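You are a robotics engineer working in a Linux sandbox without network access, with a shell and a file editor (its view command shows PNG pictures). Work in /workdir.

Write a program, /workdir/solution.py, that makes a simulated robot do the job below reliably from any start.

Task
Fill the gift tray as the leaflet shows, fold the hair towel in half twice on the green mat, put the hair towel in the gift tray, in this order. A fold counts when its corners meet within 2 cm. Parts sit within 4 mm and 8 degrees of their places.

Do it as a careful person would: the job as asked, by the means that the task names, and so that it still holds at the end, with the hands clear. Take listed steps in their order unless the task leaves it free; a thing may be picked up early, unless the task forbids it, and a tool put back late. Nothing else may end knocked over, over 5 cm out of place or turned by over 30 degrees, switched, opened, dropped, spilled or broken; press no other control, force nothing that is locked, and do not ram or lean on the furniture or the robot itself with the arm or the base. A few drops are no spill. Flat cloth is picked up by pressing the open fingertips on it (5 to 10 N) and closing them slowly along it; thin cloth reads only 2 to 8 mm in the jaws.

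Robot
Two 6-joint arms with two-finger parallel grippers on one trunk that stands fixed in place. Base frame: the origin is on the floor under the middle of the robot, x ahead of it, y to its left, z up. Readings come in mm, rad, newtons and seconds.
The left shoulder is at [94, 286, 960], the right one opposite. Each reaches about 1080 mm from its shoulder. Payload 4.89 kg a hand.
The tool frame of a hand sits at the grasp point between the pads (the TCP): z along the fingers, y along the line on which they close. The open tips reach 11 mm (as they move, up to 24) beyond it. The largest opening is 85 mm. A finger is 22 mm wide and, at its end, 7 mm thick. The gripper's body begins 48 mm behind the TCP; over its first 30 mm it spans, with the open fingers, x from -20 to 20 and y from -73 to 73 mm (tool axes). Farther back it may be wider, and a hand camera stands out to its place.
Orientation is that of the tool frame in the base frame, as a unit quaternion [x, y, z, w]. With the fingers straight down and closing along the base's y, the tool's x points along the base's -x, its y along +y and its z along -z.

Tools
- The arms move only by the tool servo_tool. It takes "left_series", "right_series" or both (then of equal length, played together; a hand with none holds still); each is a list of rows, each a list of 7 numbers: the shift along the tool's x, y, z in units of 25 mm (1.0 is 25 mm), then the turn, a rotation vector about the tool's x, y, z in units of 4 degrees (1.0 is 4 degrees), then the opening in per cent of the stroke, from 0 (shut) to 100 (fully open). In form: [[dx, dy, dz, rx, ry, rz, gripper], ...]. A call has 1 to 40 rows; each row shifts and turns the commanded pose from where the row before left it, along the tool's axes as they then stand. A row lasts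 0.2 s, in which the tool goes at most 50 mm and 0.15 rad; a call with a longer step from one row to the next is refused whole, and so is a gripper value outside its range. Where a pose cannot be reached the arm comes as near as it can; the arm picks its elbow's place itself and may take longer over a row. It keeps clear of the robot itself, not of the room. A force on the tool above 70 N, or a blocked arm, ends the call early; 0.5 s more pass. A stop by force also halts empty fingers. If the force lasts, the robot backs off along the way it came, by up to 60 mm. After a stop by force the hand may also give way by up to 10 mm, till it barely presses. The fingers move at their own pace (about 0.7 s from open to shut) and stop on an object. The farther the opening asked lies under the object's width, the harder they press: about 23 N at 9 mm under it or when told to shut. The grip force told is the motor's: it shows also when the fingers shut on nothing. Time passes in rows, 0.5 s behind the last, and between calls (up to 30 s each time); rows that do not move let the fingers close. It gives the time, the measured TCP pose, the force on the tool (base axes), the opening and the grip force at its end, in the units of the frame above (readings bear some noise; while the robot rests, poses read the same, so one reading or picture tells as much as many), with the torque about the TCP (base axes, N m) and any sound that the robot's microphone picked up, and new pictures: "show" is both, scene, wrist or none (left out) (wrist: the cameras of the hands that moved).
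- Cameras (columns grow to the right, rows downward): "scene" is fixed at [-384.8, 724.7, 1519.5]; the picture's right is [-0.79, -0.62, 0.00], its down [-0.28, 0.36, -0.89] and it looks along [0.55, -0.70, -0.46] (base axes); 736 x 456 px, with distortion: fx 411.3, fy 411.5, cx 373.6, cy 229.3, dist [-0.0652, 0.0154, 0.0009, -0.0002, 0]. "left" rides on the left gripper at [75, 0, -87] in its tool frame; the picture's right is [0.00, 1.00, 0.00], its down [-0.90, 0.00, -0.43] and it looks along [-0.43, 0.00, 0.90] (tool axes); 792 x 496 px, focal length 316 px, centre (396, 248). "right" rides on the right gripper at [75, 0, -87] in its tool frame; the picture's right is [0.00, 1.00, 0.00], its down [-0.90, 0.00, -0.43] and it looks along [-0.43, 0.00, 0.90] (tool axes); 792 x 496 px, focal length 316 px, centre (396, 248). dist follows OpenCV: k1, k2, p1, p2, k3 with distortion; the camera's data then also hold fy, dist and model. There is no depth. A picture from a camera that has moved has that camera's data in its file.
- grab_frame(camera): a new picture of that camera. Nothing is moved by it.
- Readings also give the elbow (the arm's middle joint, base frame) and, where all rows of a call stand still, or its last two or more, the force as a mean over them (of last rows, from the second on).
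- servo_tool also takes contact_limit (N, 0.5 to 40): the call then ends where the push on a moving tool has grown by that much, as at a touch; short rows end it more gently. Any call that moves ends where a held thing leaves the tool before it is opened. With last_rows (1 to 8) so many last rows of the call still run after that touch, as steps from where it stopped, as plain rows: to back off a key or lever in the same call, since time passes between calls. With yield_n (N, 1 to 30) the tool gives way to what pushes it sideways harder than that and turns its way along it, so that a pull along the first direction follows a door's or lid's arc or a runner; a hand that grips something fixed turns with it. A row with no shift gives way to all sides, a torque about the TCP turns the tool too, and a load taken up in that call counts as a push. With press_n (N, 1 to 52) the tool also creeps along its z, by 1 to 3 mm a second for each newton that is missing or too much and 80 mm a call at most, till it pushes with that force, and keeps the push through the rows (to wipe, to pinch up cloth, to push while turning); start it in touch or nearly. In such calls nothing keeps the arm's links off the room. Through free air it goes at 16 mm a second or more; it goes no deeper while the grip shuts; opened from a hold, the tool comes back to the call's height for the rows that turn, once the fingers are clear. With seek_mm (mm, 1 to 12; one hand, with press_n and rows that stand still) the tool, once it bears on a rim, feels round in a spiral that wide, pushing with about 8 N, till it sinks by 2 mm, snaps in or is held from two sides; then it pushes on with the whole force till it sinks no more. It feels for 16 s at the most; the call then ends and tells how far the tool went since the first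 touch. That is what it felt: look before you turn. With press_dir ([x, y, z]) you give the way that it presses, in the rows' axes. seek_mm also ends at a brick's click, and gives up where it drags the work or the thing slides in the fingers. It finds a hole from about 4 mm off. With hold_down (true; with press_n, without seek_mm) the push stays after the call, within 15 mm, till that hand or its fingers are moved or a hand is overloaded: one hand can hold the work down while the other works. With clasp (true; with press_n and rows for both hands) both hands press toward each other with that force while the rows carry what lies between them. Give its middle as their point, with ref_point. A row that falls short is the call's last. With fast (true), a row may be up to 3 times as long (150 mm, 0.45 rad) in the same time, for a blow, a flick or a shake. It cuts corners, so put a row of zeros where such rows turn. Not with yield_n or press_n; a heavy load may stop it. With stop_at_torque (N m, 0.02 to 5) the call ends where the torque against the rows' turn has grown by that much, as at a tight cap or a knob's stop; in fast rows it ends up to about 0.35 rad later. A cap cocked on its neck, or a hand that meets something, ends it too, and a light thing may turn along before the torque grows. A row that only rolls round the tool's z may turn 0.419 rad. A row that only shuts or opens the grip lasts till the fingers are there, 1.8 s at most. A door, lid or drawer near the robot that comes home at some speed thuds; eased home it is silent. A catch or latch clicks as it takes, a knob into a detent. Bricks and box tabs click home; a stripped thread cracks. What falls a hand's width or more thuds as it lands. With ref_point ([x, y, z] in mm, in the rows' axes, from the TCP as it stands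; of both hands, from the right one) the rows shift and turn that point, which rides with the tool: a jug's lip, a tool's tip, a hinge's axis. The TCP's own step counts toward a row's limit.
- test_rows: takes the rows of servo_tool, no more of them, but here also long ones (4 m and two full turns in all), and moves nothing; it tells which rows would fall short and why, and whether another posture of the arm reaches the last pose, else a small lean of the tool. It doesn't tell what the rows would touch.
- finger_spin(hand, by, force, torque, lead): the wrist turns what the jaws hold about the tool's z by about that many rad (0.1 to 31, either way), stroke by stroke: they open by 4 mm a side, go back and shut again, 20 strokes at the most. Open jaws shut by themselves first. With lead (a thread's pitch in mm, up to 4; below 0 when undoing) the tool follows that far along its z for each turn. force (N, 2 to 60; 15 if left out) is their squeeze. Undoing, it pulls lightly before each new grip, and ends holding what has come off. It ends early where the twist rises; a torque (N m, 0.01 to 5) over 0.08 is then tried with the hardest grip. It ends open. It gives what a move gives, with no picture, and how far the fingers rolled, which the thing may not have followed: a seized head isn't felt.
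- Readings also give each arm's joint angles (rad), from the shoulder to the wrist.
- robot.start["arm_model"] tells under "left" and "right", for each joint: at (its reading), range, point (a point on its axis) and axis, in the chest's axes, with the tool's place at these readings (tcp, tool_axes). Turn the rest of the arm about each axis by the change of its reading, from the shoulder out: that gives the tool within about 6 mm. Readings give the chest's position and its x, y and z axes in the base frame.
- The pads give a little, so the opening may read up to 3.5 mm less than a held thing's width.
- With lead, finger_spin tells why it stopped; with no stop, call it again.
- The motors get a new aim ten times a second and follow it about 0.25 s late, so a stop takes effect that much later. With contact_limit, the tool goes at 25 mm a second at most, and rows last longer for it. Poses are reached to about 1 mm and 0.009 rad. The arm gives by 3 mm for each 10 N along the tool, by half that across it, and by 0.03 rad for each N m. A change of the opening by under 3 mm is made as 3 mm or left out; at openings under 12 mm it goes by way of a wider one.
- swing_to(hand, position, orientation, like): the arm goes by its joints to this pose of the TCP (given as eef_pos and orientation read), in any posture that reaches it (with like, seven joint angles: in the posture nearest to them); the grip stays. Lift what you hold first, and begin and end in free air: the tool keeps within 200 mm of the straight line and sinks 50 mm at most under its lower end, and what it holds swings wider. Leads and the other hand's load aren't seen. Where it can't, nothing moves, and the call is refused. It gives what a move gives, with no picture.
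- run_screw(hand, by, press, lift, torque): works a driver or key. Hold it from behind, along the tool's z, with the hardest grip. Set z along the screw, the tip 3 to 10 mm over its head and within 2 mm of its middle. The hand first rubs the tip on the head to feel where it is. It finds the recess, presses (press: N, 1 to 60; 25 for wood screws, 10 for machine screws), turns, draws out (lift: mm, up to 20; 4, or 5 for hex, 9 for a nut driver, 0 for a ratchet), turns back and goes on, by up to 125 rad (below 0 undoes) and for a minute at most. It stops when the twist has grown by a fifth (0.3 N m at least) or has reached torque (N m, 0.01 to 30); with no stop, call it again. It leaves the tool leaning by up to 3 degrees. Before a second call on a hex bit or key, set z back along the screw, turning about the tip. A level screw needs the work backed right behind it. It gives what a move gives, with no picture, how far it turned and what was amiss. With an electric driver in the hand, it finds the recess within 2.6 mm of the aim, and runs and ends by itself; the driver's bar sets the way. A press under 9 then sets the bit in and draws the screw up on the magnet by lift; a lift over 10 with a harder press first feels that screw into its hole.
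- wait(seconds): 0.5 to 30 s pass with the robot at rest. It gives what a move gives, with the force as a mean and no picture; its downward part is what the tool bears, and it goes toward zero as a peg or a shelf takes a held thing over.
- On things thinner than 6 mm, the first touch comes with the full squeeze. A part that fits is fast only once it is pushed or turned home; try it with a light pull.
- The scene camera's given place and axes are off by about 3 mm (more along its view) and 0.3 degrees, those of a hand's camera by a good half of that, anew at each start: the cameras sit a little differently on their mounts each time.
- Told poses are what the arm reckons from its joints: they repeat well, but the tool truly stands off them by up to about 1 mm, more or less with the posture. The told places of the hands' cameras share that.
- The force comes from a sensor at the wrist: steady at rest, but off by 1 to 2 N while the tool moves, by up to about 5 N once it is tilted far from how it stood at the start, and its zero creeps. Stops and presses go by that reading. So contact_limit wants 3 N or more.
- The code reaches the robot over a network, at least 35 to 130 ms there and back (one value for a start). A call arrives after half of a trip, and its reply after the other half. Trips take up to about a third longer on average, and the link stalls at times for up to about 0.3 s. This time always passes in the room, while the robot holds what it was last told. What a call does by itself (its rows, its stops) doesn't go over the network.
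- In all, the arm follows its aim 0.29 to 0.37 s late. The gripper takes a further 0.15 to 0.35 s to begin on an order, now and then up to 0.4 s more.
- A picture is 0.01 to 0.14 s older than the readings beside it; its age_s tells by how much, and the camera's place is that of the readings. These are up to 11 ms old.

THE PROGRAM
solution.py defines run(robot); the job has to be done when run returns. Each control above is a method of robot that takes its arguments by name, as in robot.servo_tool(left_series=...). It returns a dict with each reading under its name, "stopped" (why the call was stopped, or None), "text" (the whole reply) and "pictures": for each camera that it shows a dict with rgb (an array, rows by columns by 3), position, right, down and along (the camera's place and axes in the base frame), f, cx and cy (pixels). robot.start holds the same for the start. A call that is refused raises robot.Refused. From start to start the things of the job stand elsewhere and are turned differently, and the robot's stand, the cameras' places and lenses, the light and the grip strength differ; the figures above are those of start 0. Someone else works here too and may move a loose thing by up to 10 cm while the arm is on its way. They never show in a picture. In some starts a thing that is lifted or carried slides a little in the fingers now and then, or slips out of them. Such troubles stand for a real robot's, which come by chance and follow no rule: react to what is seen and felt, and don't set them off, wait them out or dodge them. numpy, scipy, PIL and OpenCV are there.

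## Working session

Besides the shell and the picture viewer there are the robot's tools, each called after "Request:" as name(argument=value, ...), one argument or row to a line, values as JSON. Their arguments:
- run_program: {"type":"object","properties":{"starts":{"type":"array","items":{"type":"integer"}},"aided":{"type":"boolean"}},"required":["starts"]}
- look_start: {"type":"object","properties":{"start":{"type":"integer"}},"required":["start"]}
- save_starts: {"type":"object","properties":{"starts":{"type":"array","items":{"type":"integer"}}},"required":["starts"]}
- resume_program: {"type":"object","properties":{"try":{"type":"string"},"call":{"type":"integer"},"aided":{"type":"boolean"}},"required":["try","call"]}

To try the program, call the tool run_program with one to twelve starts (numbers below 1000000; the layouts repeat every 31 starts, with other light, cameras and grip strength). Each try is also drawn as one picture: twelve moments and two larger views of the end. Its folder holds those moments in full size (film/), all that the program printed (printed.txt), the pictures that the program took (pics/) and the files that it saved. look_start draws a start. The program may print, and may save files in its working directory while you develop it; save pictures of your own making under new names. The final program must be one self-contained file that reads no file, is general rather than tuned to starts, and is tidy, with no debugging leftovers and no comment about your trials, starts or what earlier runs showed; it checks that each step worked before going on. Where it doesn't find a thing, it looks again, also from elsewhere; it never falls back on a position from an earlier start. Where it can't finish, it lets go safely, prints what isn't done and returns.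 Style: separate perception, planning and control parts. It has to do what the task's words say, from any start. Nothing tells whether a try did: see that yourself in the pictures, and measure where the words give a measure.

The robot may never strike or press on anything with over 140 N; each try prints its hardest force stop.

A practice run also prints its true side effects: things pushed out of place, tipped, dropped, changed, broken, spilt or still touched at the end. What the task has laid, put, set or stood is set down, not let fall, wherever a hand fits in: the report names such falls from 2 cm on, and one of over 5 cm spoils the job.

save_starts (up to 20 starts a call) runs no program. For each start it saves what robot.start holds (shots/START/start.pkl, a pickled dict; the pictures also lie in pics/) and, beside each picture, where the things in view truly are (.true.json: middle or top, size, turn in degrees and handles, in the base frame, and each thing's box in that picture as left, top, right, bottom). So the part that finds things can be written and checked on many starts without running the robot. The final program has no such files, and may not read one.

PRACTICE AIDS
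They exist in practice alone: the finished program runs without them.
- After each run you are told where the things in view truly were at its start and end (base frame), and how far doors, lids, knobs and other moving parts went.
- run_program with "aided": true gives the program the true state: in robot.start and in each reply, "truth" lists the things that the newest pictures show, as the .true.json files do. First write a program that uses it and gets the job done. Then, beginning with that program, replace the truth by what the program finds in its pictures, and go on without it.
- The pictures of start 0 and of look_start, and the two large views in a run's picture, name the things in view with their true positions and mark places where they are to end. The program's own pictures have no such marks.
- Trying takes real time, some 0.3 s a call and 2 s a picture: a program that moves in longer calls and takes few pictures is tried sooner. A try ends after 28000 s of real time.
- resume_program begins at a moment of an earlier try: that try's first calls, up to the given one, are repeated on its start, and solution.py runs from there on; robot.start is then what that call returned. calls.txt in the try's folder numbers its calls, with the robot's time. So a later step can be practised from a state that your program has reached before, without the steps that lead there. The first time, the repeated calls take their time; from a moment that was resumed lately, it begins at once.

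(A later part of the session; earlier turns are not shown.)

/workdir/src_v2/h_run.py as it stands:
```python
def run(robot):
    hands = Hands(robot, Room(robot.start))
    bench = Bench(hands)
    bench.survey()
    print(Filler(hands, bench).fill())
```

```bash
cd /workdir && cat src/d_plan2.py
```

```text
# Openings in mm with which a pinch takes the top layer of two, a single layer, and both layers of two.
NIP, PINCH, GRASP = 24.0, 47.0, 52.0


def finger_depth(axes, opening):
    """How far the lowest corner of the fingertips is under the grasp point."""
    return float(np.abs(axes[2]) @ [11, opening / 2 + 7, FINGER_TIP])


def fingertips(xy, height, axes, opening=4.0):
    """The pose that has the fingertips over a point, their lowest corner at a height above the table."""
    return Pose(at(xy - FINGER_TIP * axes[:2, 2], TABLE + height + finger_depth(axes, opening)), axes)


def drawn_back(pose, distance, rise):
    """A pose that is higher and farther back from where the leaning fingers point."""
    return pose.shifted(at(-distance * unit(pose.R[:2, 2]), rise))


def pressed(grip):
    """The lowest pose to which a hand may go when it feels for the cloth."""
    return grip.raised(MAT_TOP + finger_depth(grip.R, PINCH) - 6)


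def descents(grips):
    return {h: [grip.raised(SAFE), pressed(grip)] for h, grip in grips.items()}


def plan_place(mat):
    """The place for the open towel: across the robot, on the mat, and as near to the middle of the reach as it can be.

    Where that is across the mat as well, it lies between the table's front edge and the leaflet.
    """
    square = mat if abs(wrap(mat.yaw)) < 55 * DEG else mat.moved(16, 0).facing([1.0, 0.0], np.pi / 2)
    extent = np.abs(mat.facing(square.u, np.pi / 2).local(mat.corners(MAT_SIZE))).max(0)
    slack = np.maximum(extent - [TOWEL_WIDTH / 2, TOWEL_LENGTH / 2 + 6], 0)
    return square.moved(*np.clip(square.local([793.0, 0.0]), -slack, [slack[0], 0]))


@dataclass
class Spreading:
    """A hand's part in lifting the towel by two corners and trailing it on to a place, away (1) or back (-1)."""
    hand: str
    grip: Pose
    axes: np.ndarray
    place: Frame
    sense: float

    def way(self, half):
        """Where the towel is stretched, where the trailing starts, and the trailing itself."""
        profile = [(-50 * self.sense, 320), (-176, 252), (-150, 236), (-94, 198), (88, 25), (114, 10)]
        return [fingertips(self.place.point(self.sense * u, SIDE[self.hand] * half), height, self.axes)
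                for u, height in profile]

    def legs(self, half):
        """The whole way, from above the grip, for hands that start twice `half` apart."""
        above = self.grip.raised(SAFE)
        return [above, pressed(self.grip), above, *self.way(half)[:2], self.way(half)[0], *self.way(195)]


def times_held(xy, held):
    """In how many rounds on end the corner at a place was held; `held` pairs the last round's places with counts."""
    return max((times for place, times in held if length(place - xy) < 90), default=0)


def corner_pairs(cloth, place, held, missed):
    """Pairs of the outline's tips, left one first, those likeliest to span an uppermost long edge first."""
    def doubt(pair):
        left, right = (corner.tip for corner in pair)
        span = abs(length(left - right) - TOWEL_LENGTH) + 100 * (abs(length(left - right) - TOWEL_WIDTH) < 25)
        blunt = sum(max(corner.angle / DEG - 105, 0) for corner in pair)
        misses = sum(length(tip - xy) < 50 for tip in (left, right) for xy in missed)
        striped = max(cloth.stripe_between(left, right) - 0.4, 0) / 0.6
        times = times_held(left, held), times_held(right, held)
        stale = all(times) * (200 - 150 * striped) + np.interp(times, (1, 2, 3), (0, 150, 400)).sum()
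        return span + 2.5 * blunt + 100 * misses - 90 * striped + stale

    pairs = itertools.combinations(sorted(cloth.tips(), key=lambda corner: -place.local(corner.tip)[1]), 2)
    return sorted(((left, right) for left, right in pairs if length(left.tip - right.tip) > 150), key=doubt)


def spreadings(room, place, sense, hand, corner, partner):
    """A hand's workable ways to take a corner, the best first: upright and shutting along the edge to be held."""
    along, across = sorted(corner.edges, key=lambda edge: -edge @ (partner.tip - corner.tip))
    inward = unit(along + unit(along + across) * (1.3 if corner.angle > 70 * DEG else 9))
    spots = corner.tip + np.outer([31, 42, 55, 70], inward)
    spot = spots[np.argmax(room.mat.local(spots)[:, 0] > TABLE_EDGE + 16)]
    lining_up = wrap(place.yaw - SIDE[hand] * np.pi / 2 - bearing(along))
    half = min(length(corner.tip - partner.tip) / 2 - 28, 160)
    failures = collections.Counter()
    turns = itertools.product((0, 20, -20, 45, -45, 70, -70, 90), (0, 14, -14, 26, -26, 38, -38, -48), (0, 180))
    for twist, tilt, about in sorted(turns, key=lambda t: abs(t[0]) + abs(t[1]) + t[2] / 20):
        yaw = bearing(along) + (SIDE[hand] * 90 + twist + about) * DEG
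        grip = fingertips(spot, 2, tool_axes(yaw, tilt * DEG), PINCH)
        if not (failures[twist, about] < 2 and room.has_footing(grip)
                and room.allows_tracks(descents({hand: grip}), spare=room.SPARE)):
            continue
        for lean, aside in itertools.product((20, 32, 44, 54), (0, 25, -25, 55, 80)):
            axes = swing(heading(place.yaw + SIDE[hand] * aside * DEG), lean * DEG) @ tool_axes(yaw + lining_up)
            spreading = Spreading(hand, grip, axes, place, sense)
            if room.allows_legs({hand: spreading.legs(half)}):
                yield spreading
                break
        else:
            failures[twist, about] += 1


def plan_opening(room, place, pairs):
    """Both hands' parts for the first pair of corners that can be lifted, and half their distance at the start.

    The held edge is laid down on the side where it was picked up, or else it would stay turned over as a flap.
    """
    for left, right in pairs:
        side = np.sign(leftward(right.tip - left.tip) @ (left.outward + right.outward))
        for sense in (side, -side):
            options = [itertools.islice(spreadings(room, place, sense, *choice), 5)
                       for choice in (("left", left, right), ("right", right, left))]
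            for both in itertools.product(*options):
                half = min(length(both[0].grip.p - both[1].grip.p) / 2, 160)
                if room.allows_legs({spreading.hand: spreading.legs(half) for spreading in both}):
                    return both, half
    return None


def lengthwise_ways(room, sheet, strip, hand):
    """A hand's workable ways from the middle of a short edge up, and down again to leave a strip; the easiest first."""
    start = sheet.frame.facing(unit(strip.u - [0.5, 0]) if abs(strip.u @ sheet.frame.u) < 0.5 else strip.u)
    across, along = start.local((sheet.corners[2:] if hand == "left" else sheet.corners[:2]).mean(0))
    side = np.sign(along)
    slack = side * np.clip((TOWEL_LENGTH - sheet.sides[2:].mean()) / 2, 0, 6)
    swivel, top = wrap(strip.yaw - start.yaw), strip.point(114, 0)
    turning = [(Frame(start.o + share * (top - start.o), start.yaw + share * swivel), 170, 16 + 9 * share, 0)
               for share in np.arange(0, 1, 12 * DEG / abs(swivel))] if abs(swivel) > DEG else []
    laying = [(strip.moved(u, 0), height, roll, 0) for u, height, roll in
              ((114, 148, 25), (65, 121, 30), (28, 86, 38), (-34, 23, 48), (-54, 5.5, 50))]
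    path = [(start, 7, 0, 1), (start.moved(5, 0), 97, 14, 0.45), *turning, *laying]
    options = itertools.product((1.0, 0.8, 0.6, 0.4), range(-32, 25, 8), range(-40, 41, 8), (0, 180))
    for awkward, share, first, last, about in sorted(
            (60 * (1 - share) + abs(first - 5) + abs(last - first) / 4 + abs(last - 5) / 2 + about / 60, share, first, last, about)
            for share, first, last, about in options):
        def pose(frame, height, roll, skew):
            yaw = frame.yaw + (skew * 18 - side * 90) * DEG
            tilt = np.interp(roll, (14, 25 if turning else 38), (first, last)) * DEG
            axes = swing(frame.u, share * roll * DEG) @ swing(heading(yaw), tilt) @ tool_axes(yaw + about * DEG)
            return fingertips(frame.point(across + 5.5 - 6 * share, along - 28 * side + slack * (roll > 0)), height, axes)

        if all(room.allows({hand: pose(*path[k])}, room.SPARE) for k in (0, -1, -5)):
            way = [pose(*stage) for stage in path]
            if room.has_footing(way[0]) and room.allows_legs(descents({hand: way[0]}), {hand: way + [drawn_back(way[-1], 45, 84)]}):
                yield awkward, way, (share, first, last, about)


def strip_places(room, sheet):
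    """Where the towel may be laid when folded once, on the mat and with its left end toward the tray; the best first."""
    if sheet.frame.u @ room.mat.u > 0.7:
        strips = [sheet.frame.moved(u, v) for u in range(-65, 86, 25) for v in (0, -26 - room.mat.local(sheet.frame.o)[1])]
    else:
        strips = [room.mat.moved(u, v) for u in range(49, 98, 16) for v in (20, 28, 36)]
    places = []
    for strip in strips:
        corners = strip.moved(4, -4).corners((TOWEL_WIDTH / 2 + 16, TOWEL_LENGTH + 14))
        sequel = room.mat.holds(strip.o, np.subtract(MAT_SIZE, TOWEL_WIDTH / 2 + 4)) and plan_crosswise_fold(room, Sheet(corners))
        if sequel:
            places.append((2 * sequel.awkward + abs(room.tray.local(strip.o)[0] - BAY) / 8 + abs(sheet.frame.local(strip.o)[1]) / 20, strip))
    return sorted(places, key=lambda place: place[0])


def plan_lengthwise_fold(room, sheet):
    """Both hands' ways and the frame of the strip that they leave, or None."""
    best = (np.inf, None)
    for trouble, strip in strip_places(room, sheet)[:12]:
        options = [itertools.islice(lengthwise_ways(room, sheet, strip, hand), 3) for hand in HANDS]
        for left, right in itertools.product(*options) if trouble < best[0] else []:
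            ways, awkward = {"left": left[1], "right": right[1]}, trouble + left[0] + right[0]
            if awkward < best[0] and room.allows_legs(descents({h: way[0] for h, way in ways.items()}), ways):
                best = (awkward, (ways, strip)); dbg = (*room.mat.local(strip.o).round().astype(int).tolist(), round(wrap(strip.yaw - sheet.frame.yaw) / DEG), left[2], right[2])
    if best[1]: note(' F1', str(dbg).replace(' ', ''), end='')
    return best[1]


@dataclass
class Carry:
    """A hand's way to carry the strip's left end over to the right one, whose outer corner is the frame's."""
    hand: str
    frame: Frame
    span: float
    about: float
    first: float  # degrees that the fingers lean across the strip at the start,
    last: float  # and at the end
    roll: float  # degrees that they lean the way they go, to reach the right end

    SHORT, PULLS = 100.0, range(4, 45, 4)

    @property
    def awkward(self):
        return abs(self.first) + abs(self.last - self.first) + self.roll / 3

    @property
    def grip(self):
        return self.pose(self.span - 38.5, 11, GRASP, 0.0)

    def pose(self, v, height, opening=10.0, share=1.0):
        """The fingertips so far from the right end, after a share of the way over."""
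        frame, tilt = self.frame, self.first + share * (self.last - self.first)
        axes = (swing(-frame.v, np.interp(v, (0, 200), (self.roll, 0)) * DEG)
                @ swing(frame.u, tilt * DEG) @ tool_axes(frame.yaw + self.about))
        return fingertips(frame.point(-34 + 3 * share, v), height, axes, opening)

    def arc(self, further=0.0):
        angles = np.linspace(0, np.pi, 13)[1:]
        return [self.pose(np.interp(share, (0, 1), (self.span - 38.5, self.SHORT)) - further, 11 + 23 * share + rise, share=share)
                for share, rise in zip((1 - np.cos(angles)) / 2, 90 * np.sin(angles))]

    def hop(self, further):
        """The arc's last part over again, that much further on; pulled along low, the whole towel would slide."""
        return self.arc(further)[-4:]

    def away(self):
        return [self.pose(v, height, 50) for v, height in ((0, 34), (-8, 74), (-8, 134))]


def plan_crosswise_fold(room, strip):
    """The least awkward way to carry one end of the strip over to the other, or None."""
    left, right = strip.corners[2], strip.corners[1]
    frame = Frame(right, bearing(left - right) - np.pi / 2)
    options = itertools.product(room.nearest(strip.frame.o), (0, np.pi), (0, 12, -12, 22, 32), (0, 12, 22, 32), (0, 12, 24, 34, 42))
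    for carry in sorted((Carry(hand, frame, length(left - right), *rest) for hand, *rest in options), key=lambda c: c.awkward):
        hand, way = carry.hand, carry.arc() + carry.hop(Carry.PULLS[-1]) + carry.away()
        if (room.has_footing(carry.grip) and room.allows_tracks({hand: [pressed(carry.grip), *carry.away()]})
                and room.allows_legs(descents({hand: carry.grip}), {hand: way})):
            note_f2[:] = [hand[0], carry.first, carry.last, carry.roll, round(carry.about)]
            return carry
    return None


def plan_sweep(room, frame):
    """A hand and the way on which its spread fingertips brush just over the folded towel, out to its open end."""
    for tilt, hand, side in itertools.product((0, -15, 15, -30, 30), room.nearest(frame.o), (1, -1)):
        axes = swing(frame.v, tilt * DEG) @ tool_axes(frame.yaw + side * np.pi / 2)
        way = [fingertips(frame.point(-58, v), height, axes) for v, height in ((140, 60), (140, 30), (85, 30), (40, 38), (-5, 38), (-5, 90))]
        if room.allows_legs({hand: [way[0].raised(SAFE), *way]}):
            return hand, way
    return None


def spatula(yaw, roll, tilt=0.0):
    """Fingers that shut along a heading and point back along it by `roll`, so that one lies under the other."""
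    return swing(heading(yaw), -roll * DEG) @ tool_axes(yaw - np.pi / 2, tilt * DEG)


def towing(spine, tray, first, tilt, roll):
    """Ways that tow the folded towel by its spine: up to the tray's side, over its wall, down in the bay, and away."""
    gate = tray.point(BAY, -185)
    run = length(gate - spine.o)
    handles = [spine.o, spine.point(0, 0.1 * run), gate - 0.4 * run * tray.v + 0.12 * ((gate - spine.o) @ tray.u) * tray.u, gate]
    approach, tail = [], spine.point(0, -120)
    for share in np.linspace(0, 1, 11)[1:]:
        head = np.array([(1 - share) ** 3, 3 * share * (1 - share) ** 2, 3 * share ** 2 * (1 - share), share ** 3]) @ handles
        tail = head - 120 * unit(head - tail)
        rise = max(0.0, 2 * share - 1)
        approach.append(Pose(at(head, TABLE + 50 + 45 * rise),
                             spatula(bearing(head - tail), 45 * (1 - rise), np.interp(share, (0, 0.5), (first, tilt)))))
    along = tray.yaw + np.pi / 2
    over = [Pose(at(tray.point(BAY, v), TABLE + 95), spatula(along, 0, tilt)) for v in (-100, 82)]
    down, *out = (Pose(at(tray.point(BAY, v), TRAY_FLOOR + height), spatula(along, roll, tilt / 2))
                  for v, height in ((64, 38), (82, 66), (95, 135)))
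    return approach, over, [down], out


def plan_stowing(room, packet, tray):
    """A hand, its pose just before the folded towel's spine, and the ways that tow it into the bay."""
    spine = Frame(packet.corners[2:].mean(0), packet.frame.yaw)
    for roll, first, tilt, hand in itertools.product((35, 30, 25, 20), (0, 10, 16), (0, 10, 20, 30), HANDS):
        ready = Pose(at(spine.point(0, 20), MAT_TOP + 42), spatula(spine.yaw + np.pi / 2, 45, first))
        ways = towing(spine, tray, first, tilt, roll)
        taking = [ready.shifted(at(-v * spine.v, -z)) for v, z in ((0, 16), (39, 23))]
        if room.allows_legs({hand: [ready.raised(SAFE), *taking]}, *({hand: way} for way in ways)):
            note(f' tow {hand[0]}{first},{tilt},{roll}', end='')
            return hand, ready, ways
    return None


def plan_slide(room, start, goal):
    """A hand, and the poses between which its spread fingers push the cloth from one frame to another."""
    for tilt, hand, about in itertools.product((0, 15, 30), room.nearest((start.o + goal.o) / 2), (0, 180)):
        axes = tool_axes(start.yaw + about * DEG, (-1) ** (about > 0) * tilt * DEG)
        first = Pose(at(start.o, TABLE + 75), axes)
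        last = Pose(at(goal.o, TABLE + 75), turn(UP, wrap(goal.yaw - start.yaw)) @ axes)
        if room.allows_legs(descents({hand: first}), {hand: [pressed(last), last.raised(SAFE)]}):
            return hand, first, last
    raise Setback("the towel is out of reach")


def plan_trailing(room, hand, start, place):
    """A way on which one hand lifts the towel till it hangs free and then trails it on to a place; or None."""
    onward, facing = unit(place.o - start.p[:2]), bearing(-start.R[:, 0])
    ends = [(0, 190), (0, -190), (80, 170), (80, -170), (-70, 170), (-70, -170), (100, 0), (-70, 0)]
    lines = sorted((place.point(*end) - place.o for end in ends), key=lambda line: unit(line) @ onward < -0.4)
    for line, height, lean, turned in itertools.product(lines, (420, 300), (0, 20, 35, 50), (0, 45, -45, 90, -90, 180)):
        axes = swing(room.outward(hand, place.o), lean * DEG) @ tool_axes(facing + turned * DEG)
        above = [start.raised(max(start.p[2], SAFE)), Pose(at(start.p[:2] - 60 * room.outward(hand, start.p[:2]), TABLE + height), axes)]
        way = [*above, fingertips(place.o - 0.8 * line, height, axes), fingertips(place.o + line, 25, axes)]
        if room.allows({hand: way[-1]}, room.SPARE) and room.allows_legs({hand: way}):
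            return way
    return None


def plan_fetching(room, cloth, place, missed):
    """A hand and a grip, at a corner if it can be, from which it can trail the towel on to a place."""
    spots = sorted(cloth.inner_spots(), key=lambda spot: sum(length(spot - xy) < 40 for xy in missed))
    for spot, lean, turned in itertools.product(spots, (0, 15, 30), (0, 90, -90, 45, -45)):
        for hand in room.nearest((spot + place.o) / 2):
            grip = fingertips(spot, 2, swing(room.outward(hand, spot), lean * DEG) @ tool_axes(place.yaw + turned * DEG), PINCH)
            if room.has_footing(grip) and room.allows_legs(descents({hand: grip})) and plan_trailing(room, hand, grip, place):
                return hand, grip
    raise Setback("the towel is out of reach")
```

```bash
cd /workdir && cat src/g_towel.py src/h_run.py; cat dev/t_cor2.py
```

```text
class Folder:
    """Spreads the towel, folds it twice and tows it into the tray, going by what it looks like after each step."""

    LOOK_HEIGHT, CLOSE_HEIGHT = 450.0, 240.0
    STEPS = 60
    # The towel's width and length after no, one and two folds, and by how much each may be off.
    SHAPES = (((TOWEL_WIDTH, TOWEL_LENGTH), (13, 24)),
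              ((TOWEL_WIDTH / 2 + 5, TOWEL_LENGTH + 7), (9, 14)),
              ((TOWEL_WIDTH / 2 + 8, TOWEL_LENGTH / 2 + 6), (14, 21)))

    def __init__(self, hands, bench):
        self.hands, self.bench, self.room = hands, bench, hands.room
        self.place = plan_place(self.room.mat)
        self.watcher = self.room.nearest(self.place.o)[0]
        self.expected, self.away = self.room.mat.o, self.place.u
        self.held, self.missed = [], []
        self.share = 0.0  # of the towel's face that showed before it was last spread
        self.stage = 0  # the number of folds made; 3 once the towel is in the tray
        self.rejected = 0

    def finish(self):
        """Go on till the towel lies folded in the tray; where the steps lead nowhere, lay it out afresh."""
        corners = self.room.mat.corners(np.array(MAT_SIZE) - 120)
        spot = min(corners, key=lambda xy: length(xy - self.room.arms[self.watcher].base[:2]))
        self.hands.calibrate(self.watcher, spot, self.LOOK_HEIGHT)
        fruitless = 0
        for _ in range(self.STEPS):
            afresh = fruitless >= 10
            try:
                note_step(self)
                if self.step(afresh):
                    return
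                fruitless = 0 if afresh or self.stage else fruitless + 1
            except Setback as setback:
                print(f"Trying again: {setback}")
                fruitless = 0 if afresh else fruitless + 3
                self.lay_back()
        raise Setback("the towel did not come to lie folded in the tray")

    def step(self, afresh):
        """Do what the towel's present shape calls for; True once it lies neatly in the tray."""
        cloth = self.inspect()
        sheet = cloth.sheet(self.away)
        note_cloth(self, cloth, sheet)
        folds = next((k for k, shape in enumerate(self.SHAPES[:self.stage + 1]) if sheet and sheet.measures(*shape)), None)
        if cloth.on_tray:
            in_bay = folds == 2 and self.room.tray.moved(BAY, 0).holds(sheet.corners, np.add(BAY_SIZE, 24)).all()
            if in_bay and self.is_neat(sheet, 3):
                return True
        elif folds is not None and self.is_neat(sheet, folds):
            if (self.fold_lengthwise, self.fold_crosswise, self.stow)[folds](sheet):
                self.stage = folds + 1
                return False
        bundled, self.stage = self.stage >= 2 and cloth.area < 0.4 * TOWEL_WIDTH * TOWEL_LENGTH, 0
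        if afresh or bundled or cloth.on_tray:
            self.fetch(cloth)
        else:
            self.open_out(cloth)
        return False

    def inspect(self):
        """The towel's outline, from more than one place where a first view does not hold all of it."""
        hands, room, views, target = self.hands, self.room, [], self.expected
        sights = [room.tray.o, room.mat.point(0, -150), room.mat.point(0, 150), room.mat.o]
        for attempt, sight in enumerate(sights):
            watchers = [self.watcher] if length(target - self.place.o) < 250 else HANDS
            views.append(hands.look(target, self.LOOK_HEIGHT + 20 * attempt, [bearing(self.away), 0.0], watchers,
                                    slants=(10, 17, 24, 32, 40), lead=10.0, jaws=dict.fromkeys(HANDS, 0.0)))
            if any(hands.holds_cloth(h) for h in HANDS):
                raise Setback("the towel hangs from the fingers")
            cloth = Cloth(views, room.mat, room.tray)
            if cloth.found and cloth.hidden.mean() < 0.01:
                break
            target = cloth.outline[cloth.hidden].mean(0) if cloth.found else sight
        if not cloth.found:
            raise Setback("the towel is not to be seen")
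        self.expected = cloth.centre
        return cloth

    def look_closely(self, xy):
        return self.hands.look(xy, self.CLOSE_HEIGHT, bearing(self.away) + np.array([0, 90, -90, 180]) * DEG, lead=8.0)

    def is_neat(self, sheet, stage):
        """Whether the folds made so far are true, as seen from close above."""
        if stage == 0:
            return True
        z = (MAT_TOP + 9, MAT_TOP + 16, TRAY_FLOOR + 16)[stage - 1]
        corners = [sheet.corner(k) for k in ((1, 2) if stage == 1 else (1,))]
        spread = max(corner_spread(self.look_closely(c.tip - 40 * c.outward), c, z) + note_close(self, stage, sheet) for c in corners)
        neat = spread < (15, 19, 21)[stage - 1] + 1.0 * self.rejected and sheet.rounded < 10 + 2 * self.rejected + 4 * (stage > 1)
        if neat and stage == 2:
            spine = Frame(sheet.corners[2:].mean(0), sheet.frame.yaw).moved(25, -10)
            neat = stripe_showing(self.look_closely(sheet.frame.o), spine) + note_close(self, stage, sheet) < 8 + self.rejected
        note('' if neat else ' REJECT', end='')
        neat = neat or LAX
        self.rejected += not neat
        return neat

    def take(self, grips, height, openings, lean=(0.0, 0.0)):
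        """Pinch the cloth at each grip, feeling for it from a height; each opening is tried in turn."""
        hands = self.hands
        hands.travel([{h: grip.shifted(height * UP) for h, grip in grips.items()}], dict.fromkeys(grips, openings[0]))
        for hand, grip in grips.items():
            hands.feel(hand, pressed(grip), 4)
        for hand, grip in grips.items():
            further = list(openings[1:])
            while not hands.pinch(hand, lean):
                note_held(self, f'MISS {hand[0]} {hands.opening(hand)}')
                if not further:
                    self.missed.append(grip.p[:2])
                    raise Setback("the fingers did not get hold of the towel")
                hands.set_jaws({hand: NIP}, rest=1)
                hands.move({hand: [grip.raised(hands.aim[hand].p[2] + 20)]}, 100)
                hands.set_jaws({hand: further.pop(0)}, rest=1)
                hands.feel(hand, pressed(grip), 4)
        self.missed = []

    def carry(self, ways, speed):
        """Move hands that hold the towel, and see that they still do."""
        self.hands.move(ways, speed, eased=True)
        if not all(self.hands.holds_cloth(hand) for hand in ways):
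            raise Setback("the towel slipped from the fingers")

    def slide(self, start, goal):
        """Push the towel over the mat with two fingertips."""
        hands = self.hands
        hand, first, last = plan_slide(self.room, start, goal)
        hands.travel([{hand: first}], {hand: 70})
        note_held(self, f'slide {hand[0]} {start.local(goal.o).round()} {wrap(goal.yaw - start.yaw) / DEG:.0f}')
        hands.feel(hand, pressed(first), 3)
        hands.move({hand: [last.raised(hands.aim[hand].p[2])]}, 70, eased=True,
                   press_n=3, press_dir=[float(v) for v in -first.R[2]])
        hands.move({hand: [hands.aim[hand].raised(SAFE)]}, 120)
        self.expected = goal.o

    def open_out(self, cloth):
        """Lift the towel by two corners, stretch the cloth between them and trail it on to the mat."""
        hands, place = self.hands, self.place
        pairs = corner_pairs(cloth, place, self.held, self.missed)
        astray = length(cloth.centre - place.o) > 40
        plan = plan_opening(self.room, place, pairs[:1] if astray else pairs[:5])
        if plan is None:
            return self.slide(Frame(cloth.centre, place.yaw), place.moved(0, 0, 0 if astray else 30 * DEG))
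        both, half = plan

        def ways(half, part):
            return {spreading.hand: spreading.way(half)[part] for spreading in both}

        share = cloth.area / (TOWEL_WIDTH * TOWEL_LENGTH)
        doubled = share < 0.66 and share < self.share + 0.06
        self.take({spreading.hand: spreading.grip for spreading in both}, 45, (NIP, PINCH) if doubled else (PINCH, GRASP))
        self.share = 0.0 if doubled else share
        note('nip' * doubled, end='')
        note_open(self, both)
        self.carry({spreading.hand: [spreading.grip.raised(SAFE)] for spreading in both}, 150)
        self.carry(ways(half, np.s_[:1]), 150)
        widest = 176 if doubled and min(hands.opening(h) for h in HANDS) <= 4.2 else 195
        hands.play(hands.tracks(ways(widest, np.s_[:1]), 12), contact_limit=3.5)
        tips = [hands.pose(h).p + FINGER_TIP * hands.pose(h).R[:, 2] for h in HANDS]
        half = min(length(tips[0] - tips[1]) / 2 - 2, widest)
        note_held(self, f'half {half:.0f}')
        self.carry(ways(half, np.s_[1:2]), 150)
        hands.move(ways(half, np.s_[2:]), 130, eased=True)
        self.held = [(s.way(half)[-1].p[:2], times_held(s.grip.p[:2], self.held) + 1) for s in both]
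        self.expected, self.away = place.o, place.u
        hands.set_jaws(dict.fromkeys(HANDS, 30), rest=1)
        hands.move({h: [drawn_back(hands.aim[h], 20, 90)] for h in HANDS}, 150)

    def fold_lengthwise(self, sheet):
        """Lift the towel by its long middle line, so that the halves hang together, and lay them down."""
        hands = self.hands
        plan = plan_lengthwise_fold(self.room, sheet)
        if plan is None:
            return False
        ways, strip = plan
        self.take({h: way[0] for h, way in ways.items()}, 14, (PINCH, GRASP))
        self.held, self.share = [(strip.point(-60, v), 2) for v in (190, -190)], 1.0
        note_held(self, 'f1')
        self.carry({h: way[1:-4] for h, way in ways.items()}, 120)
        self.carry({h: way[-4:] for h, way in ways.items()}, 120)
        self.expected, self.away = strip.o, strip.u
        hands.set_jaws({h: max(16, 2.75 * hands.opening(h) + 3) for h in HANDS}, rest=1)
        hands.move({h: [drawn_back(hands.aim[h], 35, 14)] for h in HANDS}, 100)
        hands.move({h: [drawn_back(hands.aim[h], 10, 70)] for h in HANDS}, 100, dict.fromkeys(HANDS, 36))
        return True

    def fold_crosswise(self, strip):
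        """Carry the left end of the strip over to the right one, and pull it on till the stripe lies in the fold."""
        hands = self.hands
        plan = plan_crosswise_fold(self.room, strip)
        if plan is None:
            return False
        hand = plan.hand
        self.held, self.share = [], 1.0
        self.take({hand: plan.grip}, 14, [GRASP], -strip.frame.v)
        note_held(self, f'f2 {note_f2}')
        self.carry({hand: plan.arc()}, 130)
        pulled = 0
        while pulled < plan.PULLS[-1] and stripe_showing(hands.view(hand), plan.frame.moved(-40, 205)) < 1.1:
            pulled += plan.PULLS.step
            self.carry({hand: plan.hop(pulled)}, 100)
        note(f' pulled {pulled:.0f}', end='')
        self.expected = strip.frame.point(0, -TOWEL_LENGTH / 4)
        gone, jaws = (0, 5, 12, 18, 20), (20, 34, 46, 50, 50)
        hands.play({hand: [plan.pose(plan.SHORT - pulled - v, 34, opening) for v, opening in zip(gone, jaws)]}, {hand: jaws})
        hands.move({hand: plan.away()[:2]}, 80)
        self.sweep(plan.frame)
        return True

    def sweep(self, frame):
        """Brush forward any end that lies folded back on top."""
        plan = plan_sweep(self.room, frame)
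        if plan:
            hand, way = plan
            self.hands.travel([{hand: way[0]}], {hand: 56})
            self.hands.move({hand: way[1:]}, 80)

    def stow(self, packet):
        """Take the folded towel by its spine and tow it over the tray's wall into the bay."""
        hands, opening, onward = self.hands, 42.0, packet.frame.v
        self.bench.look_at_tray()
        tray = self.room.tray
        plan = plan_stowing(self.room, packet, tray)
        if plan is None:
            return False
        hand, ready, ways = plan
        hands.travel([{hand: ready}], {hand: opening})
        hands.feel(hand, ready.shifted(-16 * UP), 3, 20)
        hands.move({hand: [hands.aim[hand].shifted(at(-28 * onward, 1))]}, 60)
        jaws = np.r_[np.linspace(opening, 0, 7)[1:], 0, 0, 0]
        shut = opening - np.maximum(np.r_[opening, jaws[:-1]], 12)
        hands.play({hand: [hands.aim[hand].shifted(at(-0.354 * gone * onward, -0.27 * gone)) for gone in shut]}, {hand: jaws})
        note_held(self, f'spine {hand[0]}')
        if hands.opening(hand) < 4:
            raise Setback("the fingers did not get hold of the folded towel")
        for way, speed in zip(ways, (100, 100, 60)):
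            self.carry({hand: way}, speed)
        self.expected, self.away = tray.point(BAY, 0), tray.u
        end = hands.aim[hand]
        hands.play({hand: [end.shifted(rise * UP) for rise in (0, 2, 5, 7, 7)]}, {hand: [20, 26, 32, 32, 32]})
        hands.move({hand: ways[-1][:1]}, 50, {hand: 50})
        hands.move({hand: ways[-1][1:]}, 100)
        return True

    def fetch(self, cloth):
        """Take the towel with one hand, wherever and however it lies, and trail it on to the mat."""
        hand, grip = plan_fetching(self.room, cloth, self.place, self.missed)
        self.take({hand: grip}, 70, (NIP, PINCH))
        note_held(self, 'fetch')
        self.held, self.share = [], 0.0
        self.put_down(hand, plan_trailing(self.room, hand, grip, self.place))

    def put_down(self, hand, way):
        self.expected, self.away = self.place.o, self.place.u
        self.hands.move({hand: way}, 150, eased=True)
        self.hands.set_jaws({hand: 45})
        self.hands.move({hand: [drawn_back(self.hands.aim[hand], 20, 90)]}, 150)

    def lay_back(self):
        """After a setback: trail what is still held on to the mat, let go and rise."""
        hands = self.hands
        for hand in sorted(HANDS, key=lambda h: (hands.holds_cloth(h), hands.aim[h].p[2])):
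            with contextlib.suppress(Setback):
                if hands.holds_cloth(hand) and hands.aim[hand].p[2] > TABLE + 70 and not hands.holds_cloth(other_hand(hand)):
                    way = plan_trailing(self.room, hand, hands.aim[hand], self.place)
                    self.put_down(hand, way or [hands.aim[hand].raised(TABLE + 70)])
            with contextlib.suppress(Setback):
                hands.set_jaws({hand: max(hands.jaws[hand], 35)})
                hands.withdraw(hand)


def run(robot):
    hands = Hands(robot, Room(robot.start))
    bench = Bench(hands)
    missing, stowed = PARTS, False
    try:
        bench.survey()
        filler = Filler(hands, bench)
        missing = filler.fill()
        Folder(hands, bench).finish()
        stowed = True
        missing = filler.fill()
    except Setback as setback:
        print(f"Giving up: {setback}")
    hands.retire()
    undone = [f"the {part.name} is not in its place" for part in missing] + ["the towel is not folded in the tray"] * (not stowed)
    print("Not done: " + "; ".join(undone) if undone else "Done.")
import sys; sys.path.insert(0,'dev')
from t_cor import *
def gaps(view, corner, z):
    step, res = 0.5, []
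    for along, inward in (corner.edges, corner.edges[::-1]):
        patch, strength, cloth = Frame(corner.tip + 45 * along + 42 * inward, bearing(inward) - np.pi / 2), 0.0, 0.0
        for slant in np.arange(-12, 13, 2) * DEG:
            plan = view.plan(patch.moved(0, 0, slant), (50, 110), z, step)
            level = ndimage.gaussian_filter(np.log(plan.rgb[..., 0] + 4), (4, 0.6))
            lines = ndimage.grey_closing(level, (1, 13)) - level
            strength = np.maximum(strength, np.percentile(lines * plan.seen, 35, axis=0))
            if abs(slant)<1e-6: c=Colours(plan.rgb); red=np.median(plan.rgb[:,100:,0]); cloth=((c.terry()|(c.red+c.yellow<0.42)&(c.red>-0.1))&(plan.rgb[...,0]>0.6*red)).mean(0)
        outer=np.argmax(ndimage.binary_opening(cloth>0.5,np.ones(6)))
        peaks = np.flatnonzero((strength == ndimage.maximum_filter1d(strength, 13)) & (strength > 0.012))
        res.append((outer*step-13,[(round((p-outer)*step),int(round(100*strength[p]))) for p in peaks if p>outer+4]))
    return res
for st in (1,2,3):
  for name,v,S,K,c,z in corners(sys.argv[1:],st):
    q=(c[:,:2]-K.tip)@K.edges[::-1].T; near=np.linalg.norm(q,axis=1)<80; q=q[near][np.argsort(c[near,2])]
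    print(st,name,q.T.round().astype(int).tolist(),str(gaps(v,K,z)).replace('np.float64','').replace(' ',''))
```

```bash
cd /workdir && cat src/d_plan.py
```

```text
# ================================================================ planning

ROW_TIME = 0.2
ROW_TURN = 0.14
SAFE = TABLE + 140


class Arm:
    """Closed-form kinematics of one arm in its elbow-up posture."""

    def __init__(self, model, chest):
        pts = np.array(model["point"], float) + chest
        axis = np.array(model["axis"], float)
        self.base = pts[0]
        self.limits = np.array(model["range"], float)[[0, 1, 3, 4, 5, 6]]
        self.mirror = -axis[0][2]
        side = axis[1]

        def in_plane(a, b):
            return length((b - a) - ((b - a) @ side) * side)

        self.upper = in_plane(pts[1], pts[3])
        self.fore = in_plane(pts[3], pts[4])
        self.shoulder_offset = (pts[1] - pts[0]) @ side
        self.wrist_offset = (pts[5] - pts[0]) @ side
        self.wrist = (pts[6] - pts[5]) @ axis[5] * self.mirror
        self.hand = (np.array(model["tcp"]) + chest - pts[5]) @ np.array(model["tool_axes"])[2]

    def solve(self, pose):
        """Joint angles and link points for a pose, or None where it is out of reach."""
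        z = pose.R[:, 2]
        centre = pose.p - self.hand * z
        radius = length((centre - self.base)[:2])
        if radius < 1.5 * abs(self.wrist_offset):
            return None
        azimuth = bearing(centre - self.base) - np.arcsin(self.wrist_offset / radius)
        ahead = at(heading(azimuth), 0.0)
        side = np.cross(UP, ahead)
        if abs(z @ side) > 0.95:
            return None
        neck = unit(np.cross(z, side))
        wrist = centre - self.wrist * neck - self.wrist_offset * side
        r, h = (wrist - self.base) @ ahead, wrist[2] - self.base[2]
        bend = (r * r + h * h - self.upper ** 2 - self.fore ** 2) / (2 * self.upper * self.fore)
        if abs(bend) > 1:
            return None
        bend = np.arccos(bend)
        lift = np.arctan2(r, h) - np.arctan2(self.fore * np.sin(bend), self.upper + self.fore * np.cos(bend))
        pitch = np.arctan2(neck[2], neck @ ahead)
        roll = np.arctan2(pose.R[:, 1] @ neck, -pose.R[:, 0] @ neck)
        joints = np.array([-self.mirror * azimuth, lift, bend, lift + bend + pitch,
                           np.arccos(-self.mirror * z @ side), -self.mirror * roll])
        elbow = self.base + self.upper * (np.sin(lift) * ahead + np.cos(lift) * UP)
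        return joints, dict(side=side, elbow=elbow, wrist=wrist, neck=neck, centre=centre)


class Room:
    """Tells which poses the arms reach clear of each other and of the leaflets and wall behind the mat."""

    RADII = np.array([42, 42, 42, 42, 42, 38, 25, 25, 12.0])
    GAP = 8.0
    SPARE = 4.0  # mm more that plans keep, so that small errors in carrying them out do no harm

    def __init__(self, start):
        self.arms = {h: Arm(start["arm_model"][h], np.array(start["chest position"])) for h in HANDS}
        self.mat = self.tray = None
        self.filled = False

    def body(self, hand, pose, spare=0.0):
        """Points along the forearm, wrist, gripper and camera, or None where the pose cannot be taken."""
        arm = self.arms[hand]
        joints, link = arm.solve(pose) or (None, None)
        if link is None or joints[2] < 0.17 + 0.04 * spare:
            return None
        if (np.abs(joints - arm.limits.mean(1)) + 0.05 + 0.01 * spare > np.ptp(arm.limits, axis=1) / 2).any():
            return None
        inward, nape = link["side"] * np.sign(arm.wrist_offset), link["centre"] - 100 * link["neck"]
        z = pose.R[:, 2]
        tool = pose.p + np.array([[0, 0, -140], [0, 0, -70], [0, 30, -50], [0, -30, -50], [30, 0, -100],
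                                  [75, 0, -95], [0, 0, -40], [0, 0, 10]]) @ pose.R.T
        ends = np.vstack([link["elbow"], link["wrist"], link["wrist"] - 35 * inward, link["wrist"] + 60 * inward,
                          link["wrist"], nape, nape - 35 * link["neck"], link["centre"],
                          link["centre"] - 35 * z, link["centre"] + 100 * z, tool]).reshape(-1, 2, 1, 3)
        points = ends[:, 0] + np.linspace(0, 1, 10)[:, None] * (ends[:, 1] - ends[:, 0])
        knuckles = pose.p[2] - 48 * z[2] - np.abs(pose.R[2, :2]) @ [20, 63]
        if tool[5, 2] < TABLE + 50 + spare or knuckles < TABLE + 2 + spare / 2:
            return None
        return None if (self.clearance(points) < self.RADII[:, None] - 4 + spare).any() else points

    def clearance(self, points):
        """How far points are from the leaflets, the wall and the bottles in the tray."""
        if self.mat is None:
            return np.inf
        back, height = self.mat.local(points)[..., 0], points[..., 2] - TABLE
        to_leaflet = np.maximum(0.87 * (LEAFLET_FOOT - back) + 0.49 * height, height - LEAFLET_HEIGHT)
        gaps = [to_leaflet, WALL - back]
        if self.filled:
            beside = np.abs(self.tray.moved(WELL_ROW, PARTS[1].seat).local(points)) - [20, 78]
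            gaps.append(np.linalg.norm(np.maximum(at(beside, height - 95), 0), axis=-1))
        return np.min(gaps, axis=0)

    def allows(self, poses, spare=0.0):
        bodies = [self.body(hand, pose, spare) for hand, pose in poses.items()]
        if any(body is None for body in bodies):
            return False
        if len(bodies) == 1:
            return True
        apart = np.linalg.norm(bodies[0][:, None, :, None] - bodies[1][None, :, None, :], axis=-1).min((2, 3))
        return bool((apart - self.RADII[:, None] - self.RADII).min() > self.GAP + spare)

    def allows_tracks(self, tracks, resting=None, spare=0.0):
        return all(self.allows({**(resting or {}), **dict(zip(tracks, poses))}, spare) for poses in zip(*tracks.values()))

    def allows_legs(self, *legs):
        """Whether hands can go through these sets of waypoints one after the other, with any other hand at rest."""
        ways = {h: [pose for leg in legs for pose in leg[h]] for h in legs[0]}
        resting = {h: self.rest(h) for h in HANDS if h not in ways}
        return (self.allows_tracks(ways, resting, self.SPARE)
                and self.allows_tracks(make_tracks(ways, 240.0), resting, self.SPARE))

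    def has_footing(self, grip):
        """Whether half-open fingers at a grip stand on the table off the tray, or within the tray's bay."""
        fingers = grip.p + np.array(list(itertools.product((-12, 12), (-37, 37), (-8, 20)))) @ grip.R.T
        if self.tray.holds(fingers, np.add(TRAY_SIZE, 6)).any():
            return self.tray.moved(BAY, 0).holds(fingers, np.subtract(BAY_SIZE, 24)).all()
        return self.mat.local(fingers)[:, 0].min() > TABLE_EDGE - 10

    def way(self, hand, start, goal):
        """Waypoints over the table that one hand can follow, turning the long way round if need be; or None."""
        rest = self.rest(hand)
        middle = start.toward(goal, 0.5).p
        turned = [Pose(p, tool_axes(side * np.pi / 2)) for p in (middle, rest.p) for side in (1, -1)]
        for stops in ([], [rest], *([pose] for pose in turned), *([a, b] for a, b in itertools.permutations([rest, *turned[2:]], 2))):
            way = overhead_way(start, *stops, goal)
            if self.allows_tracks(make_tracks({hand: way}, 240.0)):
                return way
        return None

    def route(self, starts, goals):
        """Tracks that bring hands to their goals: at once or one after the other; or None."""
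        ways = {h: self.way(h, starts[h], goal) for h, goal in goals.items()}
        if None in ways.values():
            return None
        options = [ways] + [{**ways, h: [starts[h]] * len(ways[other_hand(h)]) + ways[h]} for h in HANDS if len(ways) > 1]
        for option in options:
            tracks = make_tracks(option, 240.0)
            if self.allows_tracks(tracks, starts):
                return tracks
        return None

    def nearest(self, xy, hands=HANDS):
        return sorted(hands, key=lambda h: length(self.arms[h].base[:2] - xy))

    def outward(self, hand, xy):
        """The direction in which an arm reaches for a place."""
        return unit(xy - self.arms[hand].base[:2])

    def rest(self, hand):
        """A pose out of the other hand's way."""
        poses = [Pose(np.array([480.0, SIDE[hand] * y, TABLE + 340]), tool_axes(0.0)) for y in (460, 380, 300, 220)]
        return next((pose for pose in poses if self.allows({hand: pose}, 3 * self.SPARE)), poses[-1])


def make_tracks(ways, speed, eased=False):
    """One pose a row through each hand's waypoints, in step; `eased` starts and stops gently."""
    legs = max(len(way) for way in ways.values()) - 1
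    ways = {h: list(way) + [way[-1]] * (legs + 1 - len(way)) for h, way in ways.items()}
    rows = np.array([max(max(length(w[k + 1].p - w[k].p) / (speed * ROW_TIME), w[k].angle_to(w[k + 1]) / ROW_TURN)
                         for w in ways.values()) for k in range(legs)])
    if eased:
        pace = np.convolve(np.ones(max(1, int(np.ceil(rows.sum())))), np.hanning(6)[1:-1])
        times = np.cumsum(pace) / pace.sum() * rows.sum()
    else:
        rows = np.ceil(rows - 1e-3)
        times = np.arange(max(1, rows.sum())) + 1
    stations = np.interp(times, np.r_[0, np.cumsum(rows + 1e-9)], np.arange(legs + 1))
    stations = [(min(int(s), legs - 1), s) for s in stations]
    return {h: [way[k].toward(way[k + 1], s - k) for k, s in stations] for h, way in ways.items()}


def overhead_way(start, *goals):
    """Up, across above everything that stands on the table, and down."""
    return [start] + [pose.raised(max(pose.p[2], SAFE)) for pose in (start, *goals)] + [goals[-1]]


def viewpoint(target, height, yaw, toward, slant, lead):
    """The pose whose camera sees a point from a height, slanting `toward` it and `lead` off the fingers' line."""
    axes = swing(toward, slant) @ tool_axes(yaw, -lead)
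    return Pose(at(target - toward * height * np.tan(slant), TABLE + height) - axes @ CAMERA, axes)


def finger_room(xy, yaw, opening, obstacles):
    """How far the open fingers at a place stay from the other parts."""
    gaps = [25.0]
    for u, v in np.abs(Frame(xy, yaw).local(np.reshape(obstacles, (-1, 2)))):
        gaps.append(np.hypot(max(u - 12, 0), max(v - opening / 2 - 22, 0)) - BOTTLE_RADIUS)
    return min(gaps)


def low_way(start, goal, bottles, gap):
    """The shortest way with one bend between two places that keeps a gap to the standing bottles, or None."""
    bottles = np.reshape(bottles, (-1, 2))
    gaps = np.minimum(gap, np.linalg.norm(bottles - start, axis=1) - 1)
    bends = (start + goal) / 2 + np.array(list(itertools.product(range(-120, 121, 20), repeat=2)))
    for bend in sorted(bends, key=lambda xy: length(xy - start) ** 2 + length(xy - goal) ** 2):
        points = np.vstack([np.linspace(start, bend, 30), np.linspace(bend, goal, 30)])
        if (np.linalg.norm(points[:, None] - bottles, axis=-1) > gaps).all():
            return [start, bend, goal]
    return None


def elbow_room(room, hand, pose, bottles):
    """How far a hand stays, but for its fingertips, from the table, the tray's walls and the standing bottles."""
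    points = room.body(hand, pose)[:-1]
    poles = np.maximum(np.linalg.norm(points[:, :, None, :2] - np.reshape(bottles, (-1, 2)), axis=-1) - BOTTLE_RADIUS, 0)
    to_bottles = np.hypot(poles.min(-1, initial=np.inf), np.maximum(points[..., 2] - TRAY_FLOOR - BOTTLE_HEIGHT, 0))
    to_walls = np.minimum(np.abs((np.abs(room.tray.local(points)) - np.array(TRAY_SIZE) / 2).max(-1)),
                          np.abs(room.tray.local(points)[..., 0] - DIVIDER))
    to_tray = np.hypot(to_walls, np.maximum(points[..., 2] - TRAY_RIM, 0))
    return float((np.min([to_bottles, to_tray, points[..., 2] - TABLE], axis=0) - room.RADII[:-1, None]).min())


def plan_retrieval(room, part, lying, bottles):
    """A hand, the width it spans, its grip on a fallen part, and the pose in which it stands that in the bay; or None.

    Where the hand has no room to lean so far, it lays the part down in the bay, top toward the arm, for a second go.
    """
    top, k = lying.R[:, 2], 1 if part.hue is not None else int(abs(lying.R[2, 0]) > 0.5)
    across, width = unit(at(lying.R[:2, k], 0.0)), part.width if part.hue is not None else SOAP_SIZE[k]
    levelling = turn(np.cross(UP, top), np.arcsin(top[2])) if top[2] < 0.9 else np.eye(3)
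    bay, plans = room.tray.point(BAY, 0), []
    for hand, lean, about, stands in itertools.product(HANDS, range(-60, 61, 6), (90, -90), (True, False)):
        axes = turn(across, lean * DEG) @ tool_axes(bearing(across) + about * DEG)
        grip = Pose(lying.p + max(finger_depth(axes, 0) - 12, 0) * UP, axes)
        righting, height = (lying.R.T, part.height / 2) if stands else (levelling, 20.0)
        final_lean = np.arccos(np.clip(-righting[2] @ axes[:, 2], -1, 1)) / DEG
        if final_lean > 64 or not room.allows({hand: grip}, room.SPARE):
            continue
        free = elbow_room(room, hand, grip, bottles)
        for spin in range(0, 360, 30) if free > -8 else ():
            move = turn(UP, spin * DEG) @ righting
            down = Pose(at(bay, TRAY_FLOOR + height) + move @ (grip.p - lying.p), move @ axes)
            if room.allows({hand: down}, room.SPARE) and elbow_room(room, hand, down, bottles) > 0:
                detour = 0 if stands else 24 + 10 * (move @ top)[:2] @ room.outward(hand, bay)
                plans.append(((abs(lean) + final_lean) / 20 + grip.angle_to(down) + detour - 2 * min(free, 8), hand, grip, down))
    for _, hand, grip, down in sorted(plans, key=lambda plan: plan[0]):
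        if room.allows_legs({hand: [grip.raised(SAFE), grip, grip.raised(SAFE), down.raised(SAFE), down]}):
            note(f' [{hand[0]} lean {np.degrees(np.arccos(-grip.R[2, 2])):.0f}>{np.degrees(np.arccos(-down.R[2, 2])):.0f} free {elbow_room(room, hand, grip, bottles):.0f}]', end='')
            return hand, width, grip, down
    return None
```

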